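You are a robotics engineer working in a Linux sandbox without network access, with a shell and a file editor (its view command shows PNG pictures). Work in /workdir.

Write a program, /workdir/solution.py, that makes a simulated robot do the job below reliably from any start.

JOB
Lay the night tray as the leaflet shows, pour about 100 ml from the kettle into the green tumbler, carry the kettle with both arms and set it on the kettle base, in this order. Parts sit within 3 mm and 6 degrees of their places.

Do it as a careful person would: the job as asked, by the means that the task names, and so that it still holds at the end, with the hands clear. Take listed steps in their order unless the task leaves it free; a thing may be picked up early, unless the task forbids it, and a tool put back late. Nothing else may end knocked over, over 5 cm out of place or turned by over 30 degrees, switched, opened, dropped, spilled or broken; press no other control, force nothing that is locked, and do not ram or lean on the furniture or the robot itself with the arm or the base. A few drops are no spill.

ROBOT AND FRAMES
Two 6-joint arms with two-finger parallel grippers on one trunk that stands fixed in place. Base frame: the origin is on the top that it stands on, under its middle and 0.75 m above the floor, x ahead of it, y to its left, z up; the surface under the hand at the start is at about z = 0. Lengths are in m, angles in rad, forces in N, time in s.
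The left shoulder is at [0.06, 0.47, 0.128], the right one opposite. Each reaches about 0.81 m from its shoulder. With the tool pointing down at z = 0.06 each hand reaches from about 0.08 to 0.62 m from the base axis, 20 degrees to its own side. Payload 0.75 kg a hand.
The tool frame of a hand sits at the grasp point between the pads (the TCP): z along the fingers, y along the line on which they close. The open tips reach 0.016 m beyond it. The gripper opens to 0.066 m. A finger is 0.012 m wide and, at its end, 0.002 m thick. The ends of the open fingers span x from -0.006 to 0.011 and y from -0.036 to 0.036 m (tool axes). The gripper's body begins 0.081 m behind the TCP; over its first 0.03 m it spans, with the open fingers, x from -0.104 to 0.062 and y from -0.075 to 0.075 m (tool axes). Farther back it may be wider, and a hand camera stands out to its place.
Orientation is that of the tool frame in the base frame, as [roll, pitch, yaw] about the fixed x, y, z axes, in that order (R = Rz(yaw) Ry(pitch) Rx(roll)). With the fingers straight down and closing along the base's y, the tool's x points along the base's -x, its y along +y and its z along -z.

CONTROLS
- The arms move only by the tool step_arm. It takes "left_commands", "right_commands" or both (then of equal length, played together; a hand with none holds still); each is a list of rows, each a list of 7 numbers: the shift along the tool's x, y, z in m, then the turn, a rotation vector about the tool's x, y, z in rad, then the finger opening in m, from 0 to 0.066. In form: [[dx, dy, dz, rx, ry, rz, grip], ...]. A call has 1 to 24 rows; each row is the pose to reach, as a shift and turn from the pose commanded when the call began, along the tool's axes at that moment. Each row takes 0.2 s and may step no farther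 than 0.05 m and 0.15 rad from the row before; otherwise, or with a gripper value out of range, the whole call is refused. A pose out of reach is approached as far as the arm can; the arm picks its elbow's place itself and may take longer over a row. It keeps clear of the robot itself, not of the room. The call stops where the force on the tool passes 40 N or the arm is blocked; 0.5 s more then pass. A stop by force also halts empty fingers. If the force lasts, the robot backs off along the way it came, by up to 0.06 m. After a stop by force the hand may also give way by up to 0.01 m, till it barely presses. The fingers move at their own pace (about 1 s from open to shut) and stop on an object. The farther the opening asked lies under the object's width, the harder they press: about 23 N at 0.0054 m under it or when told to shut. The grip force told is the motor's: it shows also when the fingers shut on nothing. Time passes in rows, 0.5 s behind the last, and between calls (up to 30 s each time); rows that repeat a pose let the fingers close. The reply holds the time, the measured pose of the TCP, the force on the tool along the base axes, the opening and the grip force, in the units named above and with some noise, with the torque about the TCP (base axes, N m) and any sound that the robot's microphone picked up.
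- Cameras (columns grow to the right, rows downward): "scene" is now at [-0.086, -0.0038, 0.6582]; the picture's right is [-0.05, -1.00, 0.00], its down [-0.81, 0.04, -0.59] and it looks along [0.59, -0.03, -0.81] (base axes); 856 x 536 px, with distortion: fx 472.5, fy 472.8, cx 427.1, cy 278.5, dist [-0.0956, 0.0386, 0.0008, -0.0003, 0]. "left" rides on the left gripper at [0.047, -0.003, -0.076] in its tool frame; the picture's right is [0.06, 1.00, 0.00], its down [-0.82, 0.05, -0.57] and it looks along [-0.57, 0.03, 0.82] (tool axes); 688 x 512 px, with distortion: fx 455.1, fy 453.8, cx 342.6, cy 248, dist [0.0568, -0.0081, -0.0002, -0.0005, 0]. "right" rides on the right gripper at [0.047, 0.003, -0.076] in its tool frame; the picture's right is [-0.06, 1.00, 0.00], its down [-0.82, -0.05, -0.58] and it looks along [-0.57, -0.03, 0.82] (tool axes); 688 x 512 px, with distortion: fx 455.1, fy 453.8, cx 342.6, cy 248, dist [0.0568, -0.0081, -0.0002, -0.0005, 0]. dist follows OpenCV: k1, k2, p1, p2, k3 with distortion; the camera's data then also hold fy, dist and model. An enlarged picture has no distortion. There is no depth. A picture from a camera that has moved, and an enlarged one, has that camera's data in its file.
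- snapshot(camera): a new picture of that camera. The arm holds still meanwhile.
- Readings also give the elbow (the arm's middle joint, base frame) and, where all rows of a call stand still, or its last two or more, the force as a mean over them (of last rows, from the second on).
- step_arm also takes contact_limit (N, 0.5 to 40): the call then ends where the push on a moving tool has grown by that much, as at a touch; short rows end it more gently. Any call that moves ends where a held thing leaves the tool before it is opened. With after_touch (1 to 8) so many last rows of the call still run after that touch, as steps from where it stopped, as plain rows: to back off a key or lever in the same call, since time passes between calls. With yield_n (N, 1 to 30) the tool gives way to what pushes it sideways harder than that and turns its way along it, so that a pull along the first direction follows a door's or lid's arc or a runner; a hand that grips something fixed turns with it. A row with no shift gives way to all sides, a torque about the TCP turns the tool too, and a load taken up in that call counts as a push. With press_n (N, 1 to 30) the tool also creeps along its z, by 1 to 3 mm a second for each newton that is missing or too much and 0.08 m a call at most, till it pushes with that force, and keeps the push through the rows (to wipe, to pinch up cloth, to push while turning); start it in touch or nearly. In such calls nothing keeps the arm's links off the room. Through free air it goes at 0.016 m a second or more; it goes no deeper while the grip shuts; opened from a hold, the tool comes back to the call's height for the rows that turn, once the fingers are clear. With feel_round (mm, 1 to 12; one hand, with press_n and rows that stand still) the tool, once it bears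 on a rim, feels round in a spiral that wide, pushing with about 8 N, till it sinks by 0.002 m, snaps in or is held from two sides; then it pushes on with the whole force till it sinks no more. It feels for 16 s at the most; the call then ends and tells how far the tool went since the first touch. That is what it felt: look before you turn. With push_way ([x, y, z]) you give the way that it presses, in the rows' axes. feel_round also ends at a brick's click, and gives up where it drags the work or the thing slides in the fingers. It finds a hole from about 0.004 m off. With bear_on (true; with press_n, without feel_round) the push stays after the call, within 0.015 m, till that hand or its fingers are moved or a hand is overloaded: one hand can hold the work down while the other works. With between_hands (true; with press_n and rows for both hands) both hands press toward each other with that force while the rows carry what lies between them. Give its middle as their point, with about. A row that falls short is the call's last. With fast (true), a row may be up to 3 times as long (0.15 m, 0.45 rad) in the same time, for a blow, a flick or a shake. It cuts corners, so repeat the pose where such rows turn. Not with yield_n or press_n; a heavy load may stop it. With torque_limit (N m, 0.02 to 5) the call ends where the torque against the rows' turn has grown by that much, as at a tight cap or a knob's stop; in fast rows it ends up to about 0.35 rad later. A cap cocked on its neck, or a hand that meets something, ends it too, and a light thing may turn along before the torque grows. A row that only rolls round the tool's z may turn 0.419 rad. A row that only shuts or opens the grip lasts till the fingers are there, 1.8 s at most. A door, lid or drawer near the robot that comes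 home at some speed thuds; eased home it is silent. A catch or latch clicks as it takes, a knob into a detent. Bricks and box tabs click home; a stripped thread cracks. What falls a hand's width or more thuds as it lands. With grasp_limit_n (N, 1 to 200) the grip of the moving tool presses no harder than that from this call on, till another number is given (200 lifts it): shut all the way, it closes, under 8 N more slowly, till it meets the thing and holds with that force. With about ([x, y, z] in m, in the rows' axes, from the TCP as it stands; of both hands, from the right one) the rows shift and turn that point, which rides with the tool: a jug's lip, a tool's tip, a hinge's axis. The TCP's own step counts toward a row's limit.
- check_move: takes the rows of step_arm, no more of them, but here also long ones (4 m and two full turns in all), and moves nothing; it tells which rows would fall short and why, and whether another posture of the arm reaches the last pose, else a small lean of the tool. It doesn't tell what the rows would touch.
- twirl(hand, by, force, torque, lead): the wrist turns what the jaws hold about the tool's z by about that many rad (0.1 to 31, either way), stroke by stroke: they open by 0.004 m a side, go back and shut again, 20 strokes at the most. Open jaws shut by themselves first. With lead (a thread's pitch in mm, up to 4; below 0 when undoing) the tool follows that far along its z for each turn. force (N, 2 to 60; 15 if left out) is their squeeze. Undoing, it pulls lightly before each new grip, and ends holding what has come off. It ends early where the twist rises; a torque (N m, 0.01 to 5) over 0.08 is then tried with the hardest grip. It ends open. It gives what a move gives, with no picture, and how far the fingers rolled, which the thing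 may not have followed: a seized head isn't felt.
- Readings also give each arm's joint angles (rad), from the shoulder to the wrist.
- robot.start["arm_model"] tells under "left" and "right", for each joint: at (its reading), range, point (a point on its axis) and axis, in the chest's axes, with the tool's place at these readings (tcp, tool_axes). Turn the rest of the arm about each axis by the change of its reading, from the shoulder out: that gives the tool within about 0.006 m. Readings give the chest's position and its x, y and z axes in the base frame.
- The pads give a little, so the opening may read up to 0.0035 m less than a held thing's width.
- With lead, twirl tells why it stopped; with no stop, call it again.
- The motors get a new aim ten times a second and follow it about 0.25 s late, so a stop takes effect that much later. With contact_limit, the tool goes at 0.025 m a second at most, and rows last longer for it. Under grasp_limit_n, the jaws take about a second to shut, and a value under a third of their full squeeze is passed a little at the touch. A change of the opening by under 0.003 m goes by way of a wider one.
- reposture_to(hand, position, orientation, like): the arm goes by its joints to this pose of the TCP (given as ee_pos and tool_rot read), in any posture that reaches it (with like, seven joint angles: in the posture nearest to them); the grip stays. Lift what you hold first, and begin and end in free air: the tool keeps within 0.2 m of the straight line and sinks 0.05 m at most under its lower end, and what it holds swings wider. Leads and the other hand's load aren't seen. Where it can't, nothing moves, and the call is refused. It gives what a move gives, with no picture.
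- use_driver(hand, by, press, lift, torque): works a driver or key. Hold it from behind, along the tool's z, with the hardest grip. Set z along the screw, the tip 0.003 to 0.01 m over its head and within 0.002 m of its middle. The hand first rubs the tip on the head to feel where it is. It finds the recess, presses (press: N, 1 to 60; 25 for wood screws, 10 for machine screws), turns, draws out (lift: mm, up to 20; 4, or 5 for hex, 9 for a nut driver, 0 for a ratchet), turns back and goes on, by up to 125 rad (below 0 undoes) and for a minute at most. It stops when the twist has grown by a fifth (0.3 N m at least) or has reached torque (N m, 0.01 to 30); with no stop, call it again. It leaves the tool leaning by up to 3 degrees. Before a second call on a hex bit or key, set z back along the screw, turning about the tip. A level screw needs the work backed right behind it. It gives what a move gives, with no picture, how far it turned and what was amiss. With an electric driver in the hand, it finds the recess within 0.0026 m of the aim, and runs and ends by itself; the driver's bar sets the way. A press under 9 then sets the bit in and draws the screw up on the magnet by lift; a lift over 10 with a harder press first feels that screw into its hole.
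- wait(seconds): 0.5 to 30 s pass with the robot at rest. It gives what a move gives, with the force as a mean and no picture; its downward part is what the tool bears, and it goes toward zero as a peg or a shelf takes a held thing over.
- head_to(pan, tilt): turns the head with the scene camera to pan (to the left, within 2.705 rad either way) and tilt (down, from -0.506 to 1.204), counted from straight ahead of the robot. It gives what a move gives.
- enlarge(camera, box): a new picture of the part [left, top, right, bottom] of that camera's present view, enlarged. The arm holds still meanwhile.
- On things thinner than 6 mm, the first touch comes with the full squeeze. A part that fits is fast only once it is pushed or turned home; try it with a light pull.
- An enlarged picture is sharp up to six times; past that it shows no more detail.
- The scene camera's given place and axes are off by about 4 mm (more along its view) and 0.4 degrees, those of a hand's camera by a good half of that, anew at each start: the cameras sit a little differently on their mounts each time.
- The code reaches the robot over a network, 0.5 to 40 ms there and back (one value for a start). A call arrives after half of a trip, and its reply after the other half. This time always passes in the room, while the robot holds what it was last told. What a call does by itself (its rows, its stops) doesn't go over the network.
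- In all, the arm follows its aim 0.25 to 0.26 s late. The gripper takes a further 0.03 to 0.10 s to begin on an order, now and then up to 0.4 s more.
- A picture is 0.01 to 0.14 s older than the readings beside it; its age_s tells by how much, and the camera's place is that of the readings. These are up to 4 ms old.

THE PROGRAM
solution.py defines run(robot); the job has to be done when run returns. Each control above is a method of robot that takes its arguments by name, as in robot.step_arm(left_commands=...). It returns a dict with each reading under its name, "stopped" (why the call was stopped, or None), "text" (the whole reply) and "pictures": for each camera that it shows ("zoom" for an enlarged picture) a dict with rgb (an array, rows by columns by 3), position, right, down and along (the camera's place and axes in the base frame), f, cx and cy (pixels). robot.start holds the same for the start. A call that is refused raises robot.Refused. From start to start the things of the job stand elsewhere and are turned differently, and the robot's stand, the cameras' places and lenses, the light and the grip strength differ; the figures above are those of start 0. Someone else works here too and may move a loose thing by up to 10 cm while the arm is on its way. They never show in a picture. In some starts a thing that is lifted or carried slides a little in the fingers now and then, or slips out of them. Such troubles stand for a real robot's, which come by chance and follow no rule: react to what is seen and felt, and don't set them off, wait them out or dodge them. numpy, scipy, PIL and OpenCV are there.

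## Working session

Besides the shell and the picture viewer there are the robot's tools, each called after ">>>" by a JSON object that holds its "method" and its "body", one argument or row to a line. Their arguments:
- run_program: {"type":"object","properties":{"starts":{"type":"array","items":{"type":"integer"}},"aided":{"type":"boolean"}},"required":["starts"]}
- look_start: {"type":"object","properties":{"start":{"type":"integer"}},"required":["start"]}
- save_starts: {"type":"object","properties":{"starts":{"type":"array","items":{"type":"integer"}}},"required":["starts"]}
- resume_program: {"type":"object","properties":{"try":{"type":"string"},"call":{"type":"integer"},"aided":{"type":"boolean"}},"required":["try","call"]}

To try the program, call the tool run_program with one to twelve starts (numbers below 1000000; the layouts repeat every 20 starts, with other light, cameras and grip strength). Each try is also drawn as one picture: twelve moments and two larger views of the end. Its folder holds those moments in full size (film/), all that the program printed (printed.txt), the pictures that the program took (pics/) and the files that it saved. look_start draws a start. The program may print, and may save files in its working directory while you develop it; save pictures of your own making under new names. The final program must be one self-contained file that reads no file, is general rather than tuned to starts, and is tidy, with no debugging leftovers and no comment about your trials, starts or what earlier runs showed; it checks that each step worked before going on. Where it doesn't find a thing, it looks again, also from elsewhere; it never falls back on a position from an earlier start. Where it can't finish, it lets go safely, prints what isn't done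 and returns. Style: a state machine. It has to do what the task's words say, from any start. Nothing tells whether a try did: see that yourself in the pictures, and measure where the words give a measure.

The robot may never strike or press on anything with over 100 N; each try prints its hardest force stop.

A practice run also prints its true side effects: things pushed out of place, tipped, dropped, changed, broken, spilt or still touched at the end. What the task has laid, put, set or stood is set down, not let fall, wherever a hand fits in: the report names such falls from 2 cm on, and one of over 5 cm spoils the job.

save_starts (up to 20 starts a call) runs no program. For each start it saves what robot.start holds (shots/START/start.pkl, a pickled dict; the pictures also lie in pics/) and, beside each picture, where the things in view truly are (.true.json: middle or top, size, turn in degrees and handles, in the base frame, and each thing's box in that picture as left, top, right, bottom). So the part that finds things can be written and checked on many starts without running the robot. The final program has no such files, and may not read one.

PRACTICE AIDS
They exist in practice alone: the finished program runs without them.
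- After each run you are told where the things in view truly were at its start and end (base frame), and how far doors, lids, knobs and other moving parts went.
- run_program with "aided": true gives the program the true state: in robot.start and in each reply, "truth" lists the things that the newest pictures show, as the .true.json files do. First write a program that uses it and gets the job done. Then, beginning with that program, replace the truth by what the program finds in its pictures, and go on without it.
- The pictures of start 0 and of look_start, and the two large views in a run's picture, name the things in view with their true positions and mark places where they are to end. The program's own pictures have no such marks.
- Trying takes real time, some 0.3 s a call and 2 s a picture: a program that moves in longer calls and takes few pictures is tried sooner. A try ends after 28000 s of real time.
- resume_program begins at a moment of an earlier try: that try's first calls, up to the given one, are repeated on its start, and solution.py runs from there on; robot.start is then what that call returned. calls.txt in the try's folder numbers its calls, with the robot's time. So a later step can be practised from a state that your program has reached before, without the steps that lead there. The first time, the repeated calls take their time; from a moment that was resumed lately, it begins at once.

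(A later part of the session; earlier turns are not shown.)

View /workdir/runs/027_start159/film.png

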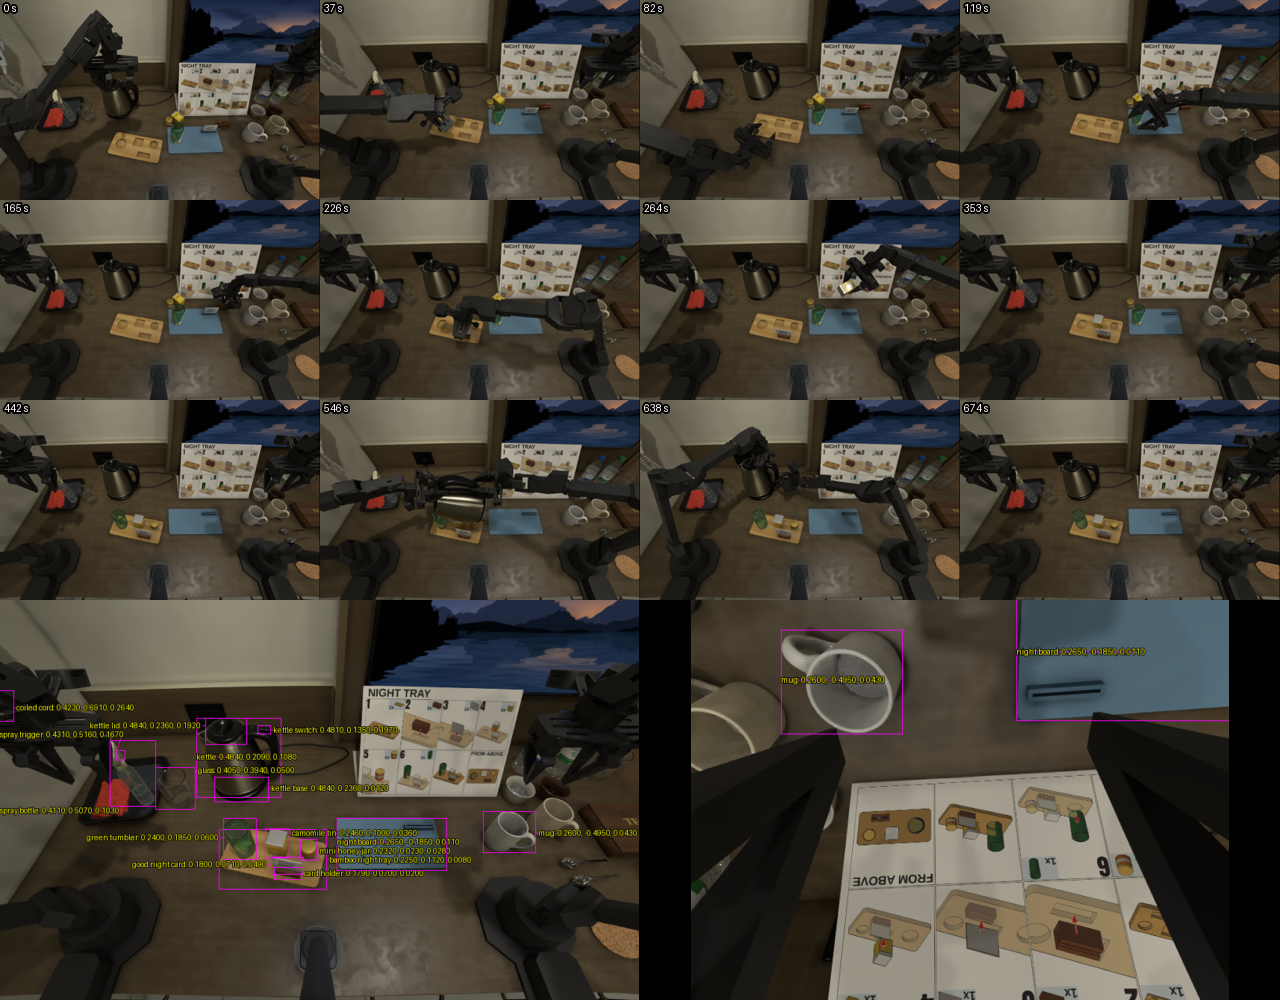

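```bash
cd /workdir; wc -l src/*.py; cat src/z_job.py
```

```text
   192 src/a_geometry.py
   276 src/b_robot.py
   135 src/c_shapes.py
   203 src/d_vision.py
   160 src/e_things.py
   230 src/f_eyes.py
   176 src/g_planner.py
    50 src/h_calibration.py
   251 src/i_kettle.py
    46 src/j_water.py
   682 src/z_job.py
  2401 total
# ---------------------------------------------------------------------------------- the job

class State(enum.Enum):
    """Each state is carried out by the method of Job that has its name."""
    BEGIN = enum.auto()
    LOOK = enum.auto()
    CALIBRATE = enum.auto()
    CHOOSE = enum.auto()
    LOOK_AGAIN = enum.auto()
    REACH = enum.auto()
    GRASP = enum.auto()
    LIFT = enum.auto()
    CARRY = enum.auto()
    HAND_OVER = enum.auto()
    ALIGN = enum.auto()
    INSERT = enum.auto()
    SLOT = enum.auto()
    NUDGE = enum.auto()
    RELEASE = enum.auto()
    REACH_KETTLE = enum.auto()
    GRASP_KETTLE = enum.auto()
    BRING_KETTLE = enum.auto()
    TILT = enum.auto()
    FILL = enum.auto()
    MEASURE = enum.auto()
    RETURN_KETTLE = enum.auto()
    SET_DOWN = enum.auto()
    LET_GO = enum.auto()
    RECOVER = enum.auto()
    STEADY_KETTLE = enum.auto()
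    FREE_HAND = enum.auto()
    GIVE_UP = enum.auto()
    DONE = enum.auto()


MOST_VISITS = 12
LOOKOUTS = (0.15, 0), (0.15, 30), (0.38, 10)  # how far aside a hand looks at the desk from, and at what pitch
SEATED_FIT, KETTLE_FIT, SURE_KETTLE_FIT = 0.34, 0.2, 0.43
RISING_RATE, STOPPING_TIME = 0.0012, 1.2
FIRST_CARD_LEEWAY, LAST_CARD_LEEWAY, KETTLE_LEEWAY = 0.0011, 0.0022, 0.003


class Job:
    """The state machine: every state checks its own result and names the state that follows."""

    def __init__(self, robot):
        self.rig = Rig(robot)
        self.things = make_things()
        self.leaflet, self.board, self.tray, self.kettle, *self.parts = self.things
        self.holder, self.card, self.tumbler = self.parts[0], self.parts[1], self.parts[4]
        self.eyes, self.planner = Eyes(self.rig, self.things), Planner(self.rig, self.things)
        self.lookouts = [(arm, *lookout) for lookout in LOOKOUTS for arm in self.rig.arms]
        self.view = self.part = self.move = self.hold = self.goal = None
        self.doubts = 0
        self.laid, self.on_tray, self.card_leeway = [], [], FIRST_CARD_LEEWAY
        self.carrier = self.gauge = self.rest = self.aimed_at = self.kettle_at_first = None
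        self.is_carrying, self.level, self.dry_stage = False, NO_WATER, READY
        self.state = State.BEGIN

    def run(self):
        visits = collections.Counter()
        while self.state is not State.DONE:
            visits[self.state, len(self.laid)] += 1
            if visits[self.state, len(self.laid)] > MOST_VISITS:
                self.state = State.GIVE_UP
            try:
                self.state = getattr(self, self.state.name.lower())()
            except (Trouble, ValueError, self.rig.robot.Refused) as trouble:
                print(f"{self.state.name.lower()}: {trouble}")
                self.state = State.DONE if self.state is State.GIVE_UP else State.RECOVER

    # ------------------------------------------------------------------ shared steps

    def travel(self, arm, goal):
        if np.abs(goal - arm.aim).max() > 0.01:
            held = self.part if self.hold is not None and arm is self.move.arm else None
            for q in self.planner.route(arm, goal, held):
                self.rig.swing({arm: q})
        if arm.has_stopped and arm.grip > 0:
            with contextlib.suppress(self.rig.robot.Refused):
                self.rig.reposture(arm, goal)
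        self.follow_hand()

    def withdraw(self, arm, away):
        """Slides the hand away; at the edge of its reach also toward its shoulder, or else less far."""
        inward = unit((origin(arm.shoulder) - origin(arm.tool())) * [1, 1, 0])
        ways = [share * away + aside * inward for share in (1, 0.6, 0.3) for aside in mm(0, 10, 20, 40)]
        tools = shift(ways) @ arm.tool(arm.aim)
        enough = min(LEAST_ROOM / 2, arm.solve(arm.tool(arm.aim))[1] - 0.04)
        self.rig.slide(arm, tools[np.minimum(arm.solve(tools)[1], enough).argmax()], 0.008)
        self.follow_hand()

    def park(self):
        for arm in self.rig.arms:
            self.travel(arm, parked(arm))

    def follow_hand(self):
        if self.hold is not None:
            self.part.pose = self.move.arm.tool() @ inverse(self.hold)

    def seat(self, part):
        return self.tray.pose @ part.place

    def find_from_hand(self, thing, arm, side, pitch):
        self.travel(arm, hand_down(arm, 0.27, side, 0.34, pitch))
        found = self.eyes.find(thing, self.eyes.overview(arm))
        self.park()
        return found

    def seek(self, thing):
        """Finds a thing from the head, or else from the hands; gives the view that it was measured in."""
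        found = self.eyes.find(thing, self.view) or self.eyes.find(thing, self.eyes.overview())
        for lookout in self.lookouts:
            if not found and self.hold is None:
                found = self.find_from_hand(thing, *lookout)
        if not found:
            raise Trouble(f"the {thing.name} is nowhere to be seen")
        return found.views[0]

    def seek_tray(self):
        before = self.tray.pose
        try:
            view = self.seek(self.tray)
        finally:
            self.tray.pose = before if self.tray.pose is None else self.tray.pose
        for part in self.laid:
            part.pose = self.seat(part)
        return view

    def check_seats(self, view):
        """Strikes off the laid parts that do not sit right; gives those that the view has shown."""
        shown = []
        for part in list(self.laid):
            found = self.eyes.match_seated(part, self.seat(part), view)
            is_hidden = found.seen < 4 * part.shape.size or part is self.holder and self.card in self.laid
            if is_hidden or found.quality > SEATED_FIT:
                shown.append(part)
            if part is self.card and found.quality > SEATED_FIT:
                part.pose = found.pose
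            if part not in shown or part is self.card and not self.card_is_centred():
                self.laid.remove(part)
        return shown

    def card_is_centred(self):
        """Whether the card stands in the middle of its slot. Once it has passed, only a real shift fails it."""
        is_centred = abs(placed(inverse(self.seat(self.card)), origin(self.card.pose))[0]) < self.card_leeway
        self.card_leeway = LAST_CARD_LEEWAY if is_centred else min(self.card_leeway + 0.0002, LAST_CARD_LEEWAY)
        return is_centred

    def two_views(self, radius):
        """Pictures of the held part from its hand and from the head."""
        from_hand = self.eyes.look(self.move.arm)
        self.follow_hand()
        from_head = self.eyes.zoom(self.view, self.part.middle(), radius)
        from_head.slack = 0.002
        return [from_hand, from_head]

    def check_hold(self, views):
        """Measures how the part lies in the hand; says whether it was seen there."""
        arm = self.move.arm
        if not self.feels_part(arm):
            raise Trouble(f"the {self.part.name} is not in the hand")
        found = self.eyes.match_held(self.part, arm, views)
        if found.quality > GOOD_FIT:
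            self.part.pose, self.hold = found.pose, inverse(found.pose) @ arm.tool()
        return found.quality > GOOD_FIT

    def feels_part(self, arm):
        width = self.part.width(self.move.grasp)
        return max(width - 0.007, 0.0003) < arm.width < width + 0.004

    # ------------------------------------------------------------------ looking round

    def begin(self):
        for arm in self.rig.arms:
            self.rig.reposture(arm, parked(arm))
        self.rig.take(self.rig.robot.head_to(pan=0.0, tilt=0.95))
        self.view = self.eyes.overview()
        self.seek(self.tray)
        self.eyes.level_head(self.tray, self.view)
        return State.LOOK

    def look(self):
        """Makes sure of where everything is, and of which parts sit in their places."""
        self.park()
        self.view = self.eyes.overview()
        self.on_tray = self.check_seats(self.seek_tray())
        for thing in self.things:
            if thing is self.card and thing.pose is None:
                thing.pose = standing(self.board.pose) @ RACK
            if thing not in [self.tray, *self.on_tray] and not self.eyes.confirm(thing, self.view):
< truncated lines 245-412 >
...ews = self.two_views(0.1)
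        goal = self.measure_goal(views)
        if self.check_hold(views) and goal is not None:
            is_home = self.part.pose[2, 3] < goal[2, 3] + 0.0065 if is_home else is_near(self.part.pose, goal)
        if is_home:
            return State.RELEASE
        self.withdraw(arm, 0.025 * Z)
        return State.ALIGN

    def slot(self):
        """Lowers the card to the floor of its slot, and checks that it has not stopped on top of the holder."""
        arm = self.move.arm
        hover, home = self.way_down(self.goal)
        self.rig.settle(arm, hover, 0.01 * Z)
        self.rig.settle(arm, home, 0.012 * Z, 0.001)
        if arm.tool()[2, 3] < home[2, 3] + 0.013:
            return State.RELEASE
        self.withdraw(arm, 0.03 * Z)
        return State.ALIGN

    def nudge(self):
        """Moves the card along its slot by as much as the head saw it to be off."""
        arm, along = self.move.arm, self.move.goal[:3, 0]
        tool = shift(along * dot(along, origin(self.move.goal) - origin(self.move.start))) @ arm.tool()
        self.rig.slide(arm, shift(0.008 * Z) @ tool, 0.003)
        self.rig.settle(arm, tool, 0.008 * Z, 0.0007)
        return State.RELEASE

    def release(self):
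        arm, part = self.move.arm, self.part
        self.rig.set_grip([arm], part.opening(self.move.grasp))
        self.hold = None
        if self.move.is_final:
            self.laid.append(part)
        self.withdraw(arm, -BACK_OFF * arm.tool()[:3, 2])
        return State.LOOK

    # ------------------------------------------------------------------ the kettle

    def is_poured(self):
        return millilitres(self.level) > LEAST_ML

    def kettle_is_home(self):
        """Whether the kettle stands where it stood on its base, however it is turned.

        If it was set down a little off, the next try aims off the other way."""
        view = self.seek(self.kettle)
        found = self.eyes.match(self.kettle, standing(self.kettle.pose), [view], self.kettle.looseness,
                                (0.006, 0.003, 0.002, 0.001), retries=8)
        if self.rest is None:
            self.kettle_at_first = origin(found.pose)
        miss = origin(found.pose) - self.kettle_at_first
        if found.quality > GOOD_FIT and self.aimed_at is not None and norm(miss) < 4 * KETTLE_LEEWAY:
            self.rest = shift(-0.6 * miss * [1, 1, 0]) @ self.aimed_at
        return found.quality > GOOD_FIT and norm(miss) < KETTLE_LEEWAY

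    def match_kettle(self, *guesses, reach=0.012):
        """The kettle's best fit near any of the guesses, in pictures from both hands and from the head."""
        views = [self.eyes.look(arm) for arm in self.rig.arms]
        middles = placed(np.array(guesses), self.kettle.shape.middle)
        radius = self.kettle.shape.size + 0.02 + 0.5 * norm(middles - middles.mean(0)).max()
        views.append(self.eyes.zoom(self.view, middles.mean(0), radius))
        for view in views:
            view.slack = 0.002
        if len(guesses) > 1:
            guesses = search(views[-1], self.kettle.shape, guesses, reach)[:12]
        return max((self.eyes.match(self.kettle, guess, views, (0.006, 0.05), (0.01, 0.006, 0.004, 0.003, 0.002))
                    for guess in guesses), key=lambda found: found.quality)

    def check_carry(self, has_slid=False):
        """Measures how the kettle hangs in the hands; gives how far its foot or spout was off."""
        carrier = self.carrier
        self.kettle.pose = carrier.felt()
        found = self.match_kettle(self.kettle.pose)
        if has_slid or found.quality < SURE_KETTLE_FIT:
            slid = self.match_kettle(*carrier.slides(), reach=0.003)
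            if slid.quality > found.quality + 0.03 and not is_near(slid.pose, found.pose, 0.1, 3 * DEG):
                found = slid
        if found.quality > KETTLE_FIT:
            self.kettle.pose = found.pose
            carrier.correct(found.pose)
        point = SPOUT if carrier.stage > LIFTED else mm(0, 0, 15)
        return norm((placed(self.kettle.pose, point) - placed(carrier.pose(carrier.stage), point))[:2])

    def reach_kettle(self):
        """Plans the pour, and puts the fingers of the free hands round the handle."""
        kettle = self.kettle
        if not self.carrier:
            self.carrier = Carrier(self.rig, *plan_pour(
                self.rig, kettle, kettle.pose if self.rest is None else self.rest, self.tumbler,
                self.planner.obstacles(None, [kettle]), origin(self.view.pose)))
        carrier = self.carrier
        free = [(self.rig.arms.index(arm), arm) for arm in carrier.free_arms()]
        carrier.meet(kettle.pose)
        for k, arm in free:
            arm.grip = OPEN
            self.travel(arm, arm.solve(carrier.holds(carrier.stage)[k] @ shift(-0.045 * Z))[0])
        found = self.match_kettle(kettle.pose)
        if found.quality < KETTLE_FIT or not is_near(found.pose, kettle.pose, 0.015, 8 * DEG):
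            raise Trouble("the kettle is no longer where it was")
        kettle.pose = found.pose
        for k, arm in free:
            carrier.meet(found.pose_in(k))
            hold = carrier.holds(carrier.stage)[k]
            self.rig.settle(arm, hold @ shift(-0.033 * Z), -0.012 * hold[:3, 2], 0.003)
            self.rig.settle(arm, hold @ OVERREACH[arm.side], -0.01 * hold[:3, 2], 0.0025)
        return State.GRASP_KETTLE

    def grasp_kettle(self):
        """Closes the hands, and lifts the kettle onto its course."""
        carrier = self.carrier
        self.rig.set_grip(self.rig.arms, 0.0)
        found = self.match_kettle(self.kettle.pose)
        if carrier.free_arms() or found.quality < KETTLE_FIT:
            raise Trouble("a hand has missed the kettle's handle")
        if self.rest is None:
            self.rest = found.pose
            carrier.course = Course(self.rest, placed(self.tumbler.pose, RIM), carrier.course.turn,
                                    self.planner.obstacles(None, [self.kettle]))
        self.is_carrying = True
        carrier.take_up(found.pose)
        self.check_carry()
        if self.kettle.pose[2, 3] < self.rest[2, 3] + 0.012:
            raise Trouble("the kettle has not come off its base")
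        return self.next_with_kettle(True)

    def next_with_kettle(self, is_firm):
        """A kettle that is not held firmly goes back to its base, to be taken anew."""
        if self.gauge:
            return State.MEASURE
        return State.BRING_KETTLE if is_firm and not self.is_poured() else State.RETURN_KETTLE

    def sees_tumbler(self):
        found = self.eyes.confirm(self.tumbler, self.eyes.zoom(self.view, self.tumbler.middle(), 0.09))
        if found:
            self.tumbler.pose = found.pose
        return bool(found)

    def bring_kettle(self):
        """Carries the kettle until its spout is over the tumbler."""
        if not self.sees_tumbler():
            return State.RETURN_KETTLE
        self.carrier.travel(READY)
        for _ in range(3):
            if self.check_carry() < 0.006:
                return State.TILT if self.sees_tumbler() else State.RETURN_KETTLE
            self.carrier.move(READY)
        return State.RETURN_KETTLE

    def tilt_to(self, stage):
        if stage > LAST_POUR:
            raise Trouble("the kettle cannot be tilted farther")
        self.carrier.travel(stage)
        self.kettle.pose = self.carrier.felt()

    def tilt(self):
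        """Tilts step by step until water runs, and keeps the last picture from before that."""
        self.gauge = Gauge(self.eyes, self.view, self.tumbler, self.kettle, self.level)
        self.gauge.before, self.dry_stage = self.gauge.blueness(), self.carrier.stage
        while True:
            self.tilt_to(self.carrier.stage + np.interp(self.carrier.stage, [44, 66], [4, 1.7]))
            first = self.gauge.blueness()
            self.rig.wait(1.2)
            second = self.gauge.blueness()
            if self.gauge.shows_flow(first, second) or self.gauge.level(second) > max(0.025, self.level + 0.006):
                return State.FILL
            self.gauge.before, self.dry_stage = second, self.carrier.stage

    def fill(self):
        """Keeps a thin stream running until the level is right."""
        clock, level = self.rig.reply["clock"], self.gauge.level(self.gauge.blueness())
        rate = 0.001
        while millilitres(level + rate * STOPPING_TIME) < WANTED_ML:
            if rate < RISING_RATE:
                self.tilt_to(self.carrier.stage + 0.6)
            self.rig.wait(0.8)
            self.carrier.feel()
            earlier, lower = clock, level
            clock, level = self.rig.reply["clock"], self.gauge.level(self.gauge.blueness())
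            rate = np.clip((level - lower) / (clock - earlier), 0, 0.008)
            if self.carrier.stage > self.dry_stage + 6 and level < self.level + 0.005:
                break
        return State.MEASURE

    def measure(self):
        """Tilts back to where the kettle cast the same shadows as before the water ran, and reads the level."""
        highest = self.carrier.stage
        self.carrier.move(self.dry_stage)
        self.tilt_to(self.dry_stage)
        self.rig.wait(2)
        self.level = self.gauge.level(self.gauge.blueness())
        print(f"{millilitres(self.level):.0f} ml are in the tumbler")
        if self.is_poured() or self.carrier.is_loose():
            return State.RETURN_KETTLE
        self.tilt_to(max(self.dry_stage, highest - 4))
        return State.TILT

    def return_kettle(self):
        """Rights the kettle and carries it back; on the way it looks how far it has slid in the hands."""
        self.gauge = None
        self.carrier.travel(min(self.carrier.stage, READY / 2))
        self.check_carry()
        self.carrier.travel(LIFTED)
        return State.SET_DOWN

    def lower_kettle(self):
        for stage, share, gain in ((-6, 1, 0.5), (-8.5, 1, 0.3), (-10.5, 0.7, 0), (-12, 0.3, 0), (-12.5, 0, 0)):
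            self.carrier.move(stage, share, gain)

    def set_down(self):
        """Centres the kettle over its base and lowers it until the base bears it."""
        carrier = self.carrier
        for _ in range(5):
            carrier.move(-3)
            if self.check_carry() < 0.0015:
                break
        self.lower_kettle()
        self.check_carry()
        if self.kettle.pose[2, 3] < self.rest[2, 3] + 0.005:
            self.aimed_at = self.rest
            return State.LET_GO
        carrier.travel(LIFTED)
        return State.SET_DOWN

    def leave_handle(self, arm):
        self.withdraw(arm, -(0.045 + OVERREACH[arm.side][2, 3]) * arm.tool()[:3, 2])

    def let_go(self):
        self.is_carrying = False
        for arm in self.rig.arms:
            arm.load = np.zeros(3)
        self.rig.set_grip(self.rig.arms, OPEN)
        for arm in self.rig.arms:
            if clearance(origin(arm.tool())[None], self.kettle.solids()) < 0.025:
                self.leave_handle(arm)
        self.carrier = self.gauge = None
        return State.LOOK

    # ------------------------------------------------------------------ when something went wrong

    def recover(self):
        """Gets the hand into free air; goes on with what it still holds, or looks anew."""
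        if self.view is None or self.tray.pose is None:
            return State.BEGIN
        if self.is_carrying:
            self.carrier.find_stage()
            return State.STEADY_KETTLE
        if self.carrier:
            return State.LET_GO
        if self.move:
            arm = self.move.arm
            self.rig.wait(0.5)
            if self.hold is not None and self.feels_part(arm):
                self.check_hold(self.two_views(self.part.shape.size + 0.03))
            else:
                self.hold = None
                self.rig.set_grip([arm], self.part.opening(self.move.grasp))
            if origin(arm.tool())[2] < 0.16:
                self.withdraw(arm, LIFT * Z if self.hold is not None else -BACK_OFF * arm.tool()[:3, 2])
            if self.hold is not None and arm.has_stopped:
                with contextlib.suppress(self.rig.robot.Refused):
                    self.rig.reposture(arm, arm.aim)
            self.part.distrust(self.move.grasp)
        self.follow_hand()
        return State.LOOK if self.hold is None else State.CARRY

    def steady_kettle(self):
        """Finds how the kettle hangs now, and rights it so far that no water runs."""
        carrier = self.carrier
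        self.rig.wait(0.5)
        if carrier.free_arms():
            return State.FREE_HAND
        for _ in range(2):
            self.check_carry(has_slid=True)
            carrier.move(np.clip(carrier.stage, LIFTED, self.dry_stage))
        return self.next_with_kettle(not carrier.is_loose() and not any(arm.has_stopped for arm in self.rig.arms))

    def free_hand(self):
        """Takes a hand that has lost the kettle away from it, and finds how the kettle now hangs in the other."""
        free = self.carrier.free_arms()
        if len(free) > 1:
            return State.LET_GO
        for arm in free:
            arm.load = np.zeros(3)
            self.leave_handle(arm)
        self.rig.set_grip(free, OPEN)
        found = self.match_kettle(*self.carrier.swings())
        if found.quality < KETTLE_FIT:
            raise Trouble("the kettle is not to be made out")
        self.kettle.pose = found.pose
        return State.REACH_KETTLE

    def give_up(self):
        """Says what is not done, sets down what is held and takes the hands away."""
        steps = [f"laying the {part.name}" for part in self.parts if part not in self.laid]
        steps += [] if self.is_poured() else ["pouring 100 ml"]
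        print("Not done:", ", ".join(steps + ["carrying the kettle and setting it on its base"]))
        if self.is_carrying:
            with contextlib.suppress(Trouble):
                free = self.carrier.free_arms()
                if not free:
                    self.carrier.travel(-3)
                    self.lower_kettle()
                elif len(free) == 1:
                    arm = self.rig.other(*free)
                    self.rig.slide(arm, shift(-arm.tool()[2, 3] * Z) @ arm.tool(), 0.004, contact_limit=15)
        if self.carrier:
            self.let_go()
        if self.hold is not None:
            arm = self.move.arm
            self.move = self.move._replace(is_final=False)
            move = self.planner.move(self.part, None, (arm, self.hold))
            if move and self.part.can_stand:
                self.travel(arm, arm.solve(shift(LIFT * Z) @ move.goal @ self.hold)[0])
            with contextlib.suppress(Trouble):
                height = placed(self.part.pose, self.part.points)[:, 2].min()
                self.rig.slide(arm, shift(-height * Z) @ arm.tool(), 0.004, contact_limit=10)
            self.release()
        self.park()
        return State.DONE


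def run(robot):
    Job(robot).run()
```

```bash
cd /workdir; cat src/i_kettle.py src/j_water.py
```

```text
# ---------------------------------------------------------------------------------- carrying the kettle

KETTLE_MIDDLE, KETTLE_WEIGHT, RIM = mm(3, 0, 80), 10.5, mm(0, 0, 110)
KETTLE_POINTS = np.vstack([circle(24) * np.interp(z, *np.array(KETTLE_WALL).T[1::-1]) * MM + z * MM * Z
                           for z in np.linspace(15, 189, 10)] + [SPOUT, mm(-66, 0, 162), mm(0, 0, 15), mm(122, 0, 60)])
# Places on the handle, and the way that it runs there. The left hand takes the top, the right one the lower part.
HANDLE_PLACES = {"left": [(mm(73, 0, 189), X)],
                 "right": [(mm(118, 0, 100), unit(mm(-12, 0, -99))), (mm(113, 0, 80), unit(mm(-33, 0, -94)))]}
# For each hand: swings about the handle and pitches (degrees), and the share of the tilt that its pads let pass.
GRIP_CHOICES = {"left": (range(-10, 11, 10), range(-30, 1, 5), np.arange(0, 0.7, 0.15)),
                "right": (range(-40, 41, 10), range(-50, 11, 10), np.arange(0.15, 1.0, 0.15))}
# The handle tends to slide along the left fingers, so they reach well past it.
OVERREACH = {"left": shift(0.018 * Z), "right": np.eye(4)}
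MOST_TORQUE = 16.0  # that a shoulder can still lift
STRIDES = mm(14, 16, 28, 50, 40, 50)  # how far each joint goes in a row

# A stage of the course is the kettle's tilt in degrees; the stages below 0 lift it straight off its base.
ON_BASE, LIFTED, READY, LAST_POUR = -10, 0, 40, 84
STAGES = np.r_[2 * ON_BASE, LIFTED:LAST_POUR + 1:4]
CHECKED_STAGES = np.r_[ON_BASE, ON_BASE, STAGES[2::2]]  # the first stands for the open hand before the handle


class Course:
    """The kettle's way from its base until it pours into a tumbler, as low as the things on the desk allow."""

    def __init__(self, rest, rim, turn, solids):
        self.turn = turn
        share = np.clip(STAGES / READY, 0, 1)
        share -= 0.1 * np.sin(2 * math.pi * share)
        facing = spin(Z, turn * share) @ turning(rest)
        poses = facing @ spin(Y, -np.maximum(STAGES, 0) * DEG)
        poured = shift(rim + 0.008 * facing[:, :3, 0]) @ poses @ shift(-SPOUT)
        start, ready = placed(rest, KETTLE_MIDDLE), placed(poured[STAGES == READY][0], KETTLE_MIDDLE)
        carried = shift(start + share[:, None] * (ready - start) * [1, 1, 0]) @ poses @ shift(-KETTLE_MIDDLE)
        poses = np.where(STAGES[:, None, None] < READY, carried, poured)
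        rises = np.arange(0.022, 0.2, 0.004)
        points = placed(shift(rises[:, None, None] * Z) @ poses, KETTLE_POINTS)
        is_free = (clearance(points, solids, most=0.03) > 0.02) & (points[..., 2].min(-1) > 0.03)
        heights = poses[:, 2, 3] + np.where(is_free, 0, rises[:, None]).max(0) + 0.004
        heights = np.maximum(heights, poses[:, 2, 3] + rises[0])
        middles = heights + turned(poses, KETTLE_MIDDLE)[:, 2]
        is_carried = STAGES <= READY
        eased = (middles[is_carried] - 0.005 * np.abs(STAGES[:, None] - STAGES[is_carried])).max(1)
        poses[2:, 2, 3] = (heights + np.maximum(eased - middles, 0))[2:]
        poses[:2] = shift([-0.025 * Z, 0.025 * Z]) @ rest
        self.knots = poses @ shift(KETTLE_MIDDLE)

    def pose(self, stage):
        place = np.asarray(np.interp(stage, STAGES, np.arange(len(STAGES))))
        k = np.minimum(place.astype(int), len(STAGES) - 2)
        way = untwist(inverse(self.knots[k]) @ self.knots[k + 1])
        return self.knots[k] @ twist((place - k)[..., None] * way) @ shift(-KETTLE_MIDDLE)


def pivoted(grip, pivot, stage):
    """A hand's pose on the kettle. The pads let the handle pivot, so the hand need not tilt all the way."""
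    return grip @ spin(Y, pivot * np.maximum(stage, 0) * DEG)


def hand_loads(kettle, upper, lower):
    """What the kettle puts on two points of its handle."""
    span, weight = turned(kettle, lower - upper), -KETTLE_WEIGHT * Z
    moment = np.cross(turned(kettle, KETTLE_MIDDLE - upper), weight)
    on_lower = (np.cross(moment, span) + 0.5 * dot(weight, span)[..., None] * span) / dot(span, span)[..., None]
    return weight - on_lower, on_lower


def handle_grips(side, kettle):
    """The grips that a hand can have without touching more than the handle: poses, pivots and costs."""
    rows, choices = [], itertools.product(HANDLE_PLACES[side], *GRIP_CHOICES[side], (0, 1))
    for (point, along), swing, pitch, pivot, flip in choices:
        across = turned(spin(along, swing * DEG), Y)
        pose = frame(point, np.cross(across, along), across) @ spin(Y, pitch * DEG) @ spin(Z, math.pi * flip)
        cost = 0.8 * pivot + (swing / 35) ** 2 + (side == "left") * (pitch / 30) ** 2 + 10 * point[2]
        rows.append((pose, -pivot if flip else pivot, cost))
    poses, pivots, costs = map(np.array, zip(*rows))
    held = pivoted(poses, pivots, np.array([[0], [READY], [LAST_POUR]])) @ OVERREACH[side]
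    is_clear = ((clearance(placed(held, finger_points(0.045)), kettle.body[:-2]) > -0.003)
                & (clearance(placed(held, HAND_POINTS), kettle.body) > 0.008)).all(0)
    return poses[is_clear], pivots[is_clear], costs[is_clear]


def best_grips(arm, grips, course, loads, solids, sight):
    """The few grips with which an arm follows a course best, as (cost, pose, pivot, tool poses)."""
    (poses, pivots, costs), stages = grips, CHECKED_STAGES
    tools = course.pose(stages) @ pivoted(poses[:, None], pivots[:, None], stages)
    tools[:, 0] = tools[:, 0] @ shift(-0.045 * Z)
    tools[:, 1:] = tools[:, 1:] @ OVERREACH[arm.side]
    q, room = arm.solve(tools)
    room = np.minimum(room.min(1), 0.8 - np.abs(np.diff(q, axis=1)).max((1, 2)))
    chosen = np.flatnonzero(room > 0)
    torques = arm.torques(q[chosen], loads)[..., 1]
    spare = MOST_TORQUE - torques[:, stages > READY].max(1)
    costs = costs[chosen] + 0.06 / (room[chosen] + 0.03) + 5 * np.exp(-1.2 * spare) + 0.5 * torques[:, 1]
    found = []
    for cost, k in sorted(zip(costs[spare > 0], chosen[spare > 0]))[:40]:
        gap = arm.gaps(q[k], finger_points(OPEN), solids).min()
        view = arm.gaps(q[k, stages > 60], finger_points(OPEN), [sight]).min()
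        if gap > 0.008 and view > 0:
            found.append((cost + 0.015 / gap - 60 * min(view, 0.015), poses[k], pivots[k], tools[k]))
    return sorted(found, key=lambda grip: grip[0])[:8]


def plan_pour(rig, kettle, rest, tumbler, solids, eye):
    """The best course from the kettle's rest, and pair of grips, that leave the head a view of the water."""
    rim, water = placed(tumbler.pose, RIM), placed(tumbler.pose, RIM / 2)
    sight = drum(12, 30, 400).at(frame(water, eye - water, Y))
    grips, plans = [handle_grips(arm.side, kettle) for arm in rig.arms], []
    upper, lower = HANDLE_PLACES["left"][0][0], HANDLE_PLACES["right"][-1][0]
    hand = np.vstack([finger_points(OPEN), HAND_POINTS])
    for turn in np.arange(-30, 61, 10) * DEG:
        course = Course(rest, rim, turn, solids)
        view = clearance(placed(course.pose(np.arange(64, LAST_POUR, 6)), KETTLE_POINTS), [sight], most=0.02).min()
        if view < 0 or clearance(placed(course.pose(np.arange(2, LAST_POUR, 2)), KETTLE_POINTS), solids).min() < 0.012:
            continue
        loads = hand_loads(course.pose(CHECKED_STAGES), upper, lower)
        lefts, rights = (best_grips(arm, grips[k], course, loads[k], solids, sight) for k, arm in enumerate(rig.arms))
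        for left, right in itertools.product(lefts, rights):
            if clearance(placed(inverse(left[3]) @ right[3], hand), HAND_HULL).min() > 0.012:
                plans.append((left[0] + right[0] - 40 * view + 0.3 * abs(turn), course, left[1:3], right[1:3]))
    if not plans:
        raise Trouble("no way to pour with both hands")
    return min(plans, key=lambda plan: plan[0])[1:]


class Carrier:
    """Moves the kettle along its course with both hands, and keeps the soft arms from sagging under it."""

    def __init__(self, rig, course, *grips):
        self.rig, self.course = rig, course
        self.grips, self.pivots = map(np.array, zip(*grips))
        self.offsets = np.zeros((2, 3))
        self.stage = LIFTED
        self.astray = np.eye(4)  # leads from the course to the kettle, until that has been brought onto it
        self.widths = self.taken_at = None

    def pose(self, stage):
        return self.astray @ self.course.pose(stage)

    def holds(self, stage):
        return self.pose(stage) @ pivoted(self.grips, self.pivots, stage)

    def hands(self):
        """The points where the fingers hold the handle."""
        return np.array([origin(arm.tool() @ inverse(OVERREACH[arm.side])) for arm in self.rig.arms])

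    def postures(self, stage):
        holds = shift(self.offsets) @ self.holds(stage)
        return np.array([arm.solve(hold @ OVERREACH[arm.side])[0] for arm, hold in zip(self.rig.arms, holds)])

    def free_arms(self):
        return [arm for arm in self.rig.arms if arm.grip > 0 or not 0.02 < arm.width < 0.05]

    def feel(self):
        """Makes sure that the fingers' openings have not jumped, as they do when the handle slides."""
        before, self.widths = self.widths, np.array([arm.width for arm in self.rig.arms])
        if self.free_arms():
            raise Trouble("a hand has lost the kettle")
        if before is not None and self.stage > LIFTED and np.abs(self.widths - before).max() > 0.0008:
            raise Trouble("the kettle has slid in the hands")

    def is_loose(self):
        return norm(origin(self.grips) - self.taken_at).max() > 0.015

    def move(self, stage, share=1.0, gain=0.6):
        """Goes to a stage, bearing this share of the weight, and learns from where the hands come to rest."""
        aims = np.array([arm.aim for arm in self.rig.arms])
        count, lag = 1 + int((np.abs(self.postures(stage) - aims) / STRIDES).max()), aims - self.postures(self.stage)
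        path = np.array([self.postures(stage + rest * (self.stage - stage)) + rest * lag
                         for rest in np.linspace(1, 0, count + 1)[1:]])
        for arm, load in zip(self.rig.arms, hand_loads(self.pose(stage), *origin(self.grips))):
            arm.load = share * load
        self.stage = stage
        self.rig.play(dict(zip(self.rig.arms, np.swapaxes(path, 0, 1))))
        self.feel()
        self.offsets = (self.offsets + gain * self.misses()).clip(-0.02, 0.02)

    def travel(self, stage):
        for step in np.linspace(self.stage, stage, 2 + int(abs(stage - self.stage) / 5))[1:]:
            self.move(step)

    def find_stage(self):
        """After a stop: takes the stage that is nearest to where the hands are."""
        self.astray = np.eye(4)
        self.stage = min(range(ON_BASE, LAST_POUR),
                         key=lambda stage: norm(origin(self.holds(stage)) - self.hands()).sum())

    def slides(self):
        """The poses that the kettle may have come to by sliding in one hand and pivoting in the other."""
        hands = self.hands()
        rolls = about(hands[0], spin(unit(hands[1] - hands[0]), np.arange(-15, 16, 5) * DEG))
        pivots = [about(hand, spin(arm.tool()[:3, 1], np.arange(-36, 37, 2) * DEG))
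                  for hand, arm in zip(hands, self.rig.arms)]
        return combined(rolls, np.concatenate(pivots)) @ self.felt()

    def swings(self):
        """The poses that the kettle may have swung to about the one hand that still holds it."""
        k = self.rig.arms.index(self.rig.other(*self.free_arms()))
        turns = combined(combined(yaws(31, 10, -30), spin(X, np.array([-10, 0, 10]) * DEG)),
                         spin(Y, -np.arange(0, 100, 6) * DEG))
        facing = turning(levelled(self.pose(min(self.stage, READY))))
        return shift(self.hands()[k]) @ facing @ turns @ shift(-origin(self.grips[k]))

    def meet(self, kettle):
        """Takes the kettle to be at this pose, beside the nearest stage of the course."""
        stages = np.arange(LIFTED, LAST_POUR)
        ways = placed(self.course.pose(stages), KETTLE_POINTS) - placed(kettle, KETTLE_POINTS)
        self.stage = stages[norm(ways[..., :2]).mean(1).argmin()]
        self.astray = kettle @ inverse(self.course.pose(self.stage))

    def take_up(self, kettle):
        """Takes over the weight of the kettle where it stands or hangs, lifts it and brings it onto the course."""
        self.meet(kettle)
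        self.grips[:, :3, 3] = self.taken_at = placed(inverse(kettle), self.hands())
        self.offsets, self.widths = np.zeros((2, 3)), None
        goal, lifts = self.course.pose(self.stage), shift(np.outer(mm(2.5, 6, 12.5, 20, 25), Z)) @ kettle
        count = 1 + int(norm(placed(goal, KETTLE_POINTS) - placed(lifts[-1], KETTLE_POINTS)).max() / 0.012)
        for k, pose in enumerate([*lifts, *between(lifts[-1], goal, count)]):
            self.astray = pose @ inverse(goal)
            self.move(self.stage, min(0.4 * (k + 1), 1), 0.4)

    def misses(self):
        """How far each hand is from its place, without the part that only stretches the handle."""
        wanted = origin(self.holds(self.stage))
        misses = wanted - self.hands()
        along = unit(wanted[1] - wanted[0])
        return misses - np.outer([-0.5, 0.5], along * ((misses[1] - misses[0]) @ along))

    def felt(self):
        """The kettle's pose as the hands tell it."""
        wanted = origin(self.holds(self.stage))
        hands = wanted - self.misses()
        swing = np.cross(unit(wanted[1] - wanted[0]), unit(hands[1] - hands[0]))
        return shift(hands.mean(0)) @ spin(swing) @ shift(-wanted.mean(0)) @ self.pose(self.stage)

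    def room(self, grips):
        """How far the arms would keep from their limits with these grips, here and on the kettle's base."""
        holds = np.array([self.pose(stage) @ pivoted(grips, self.pivots, stage) for stage in (ON_BASE, self.stage)])
        return min(arm.solve(holds[:, k] @ OVERREACH[arm.side])[1].min() for k, arm in enumerate(self.rig.arms))

    def correct(self, seen):
        """Moves the grips to where the kettle has slid in them.

        If it is only a little askew, turns them as well, unless that brings an arm to its limits."""
        places = placed(inverse(seen) @ self.felt(), origin(self.grips))
        grips = inverse(seen) @ self.pose(self.stage) @ self.grips
        if is_near(seen, self.felt(), 0.1, 7 * DEG) and self.room(grips) > min(LEAST_ROOM, self.room(self.grips)):
            self.grips = grips
        self.grips[:, :3, 3] = places


# ---------------------------------------------------------------------------------- the water

WANTED_ML, LEAST_ML = 100, 88
FLOOR, BORE = 0.01, ([0, 0.11], [0.0232, 0.0266])  # inside the tumbler: its floor, and radius by height
LEVELS = np.arange(-45, 95) * MM  # the first water shows at the near side of the floor, as if it were lower
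NO_WATER = LEVELS[0]


def millilitres(level):
    return max(0.0, math.pi * np.interp((FLOOR + level) / 2, *BORE) ** 2 * (level - FLOOR) * 1e6)


class Gauge:
    """Reads the water's level from the head: water makes the green tumbler bluer, up to its surface's far edge."""

    def __init__(self, eyes, overview, tumbler, kettle, level):
        self.eyes, self.overview, self.tumbler, self.kettle = eyes, overview, tumbler, kettle
        angles = heading(origin(tumbler.pose) - origin(overview.pose)) + np.linspace(-45, 45, 41) * DEG
        arc = np.stack([np.cos(angles), np.sin(angles), 0 * angles], -1)
        self.points = origin(tumbler.pose) + np.interp(LEVELS, *BORE)[:, None, None] * arc + LEVELS[:, None, None] * Z
        self.level_before, self.before = level, None

    def blueness(self):
        """A new picture's blueness on the far wall, as [level, place]; NaN where the wall is hidden."""
        view = self.eyes.zoom(self.overview, self.tumbler.middle(), 0.07)
        view.hide(placed(self.kettle.pose, KETTLE_POINTS))
        pixels = view.project(self.points)
        _, green, blue = np.moveaxis(np.log(view.sample(pixels, 2.0) + 4), -1, 0)
        return np.where(view.in_sight(pixels.reshape(-1, 2)).reshape(green.shape), blue - green, np.nan)

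    @staticmethod
    def shows_flow(first, second):
        """Whether two pictures with the kettle at rest differ as only running water makes them."""
        change = np.abs(second - first)[np.isfinite(second - first)]
        if change.size < 0.3 * first.size:
            raise Trouble("the tumbler is out of the head's sight")
        return (change > max(0.085, 16 * np.quantile(change, 0.25))).sum() > 15

    def level(self, blueness):
        """The height up to which most of the wall has become bluer; the narrow stream is left out."""
        wet = np.nan_to_num(np.clip((blueness - self.before) / 0.06, 0, 1) - 0.45, nan=-0.05)
        wet = median_filter(wet, (1, 11)).mean(1)
        above = LEVELS >= self.level_before
        return LEVELS[above][np.cumsum(wet[above]).argmax()]
```

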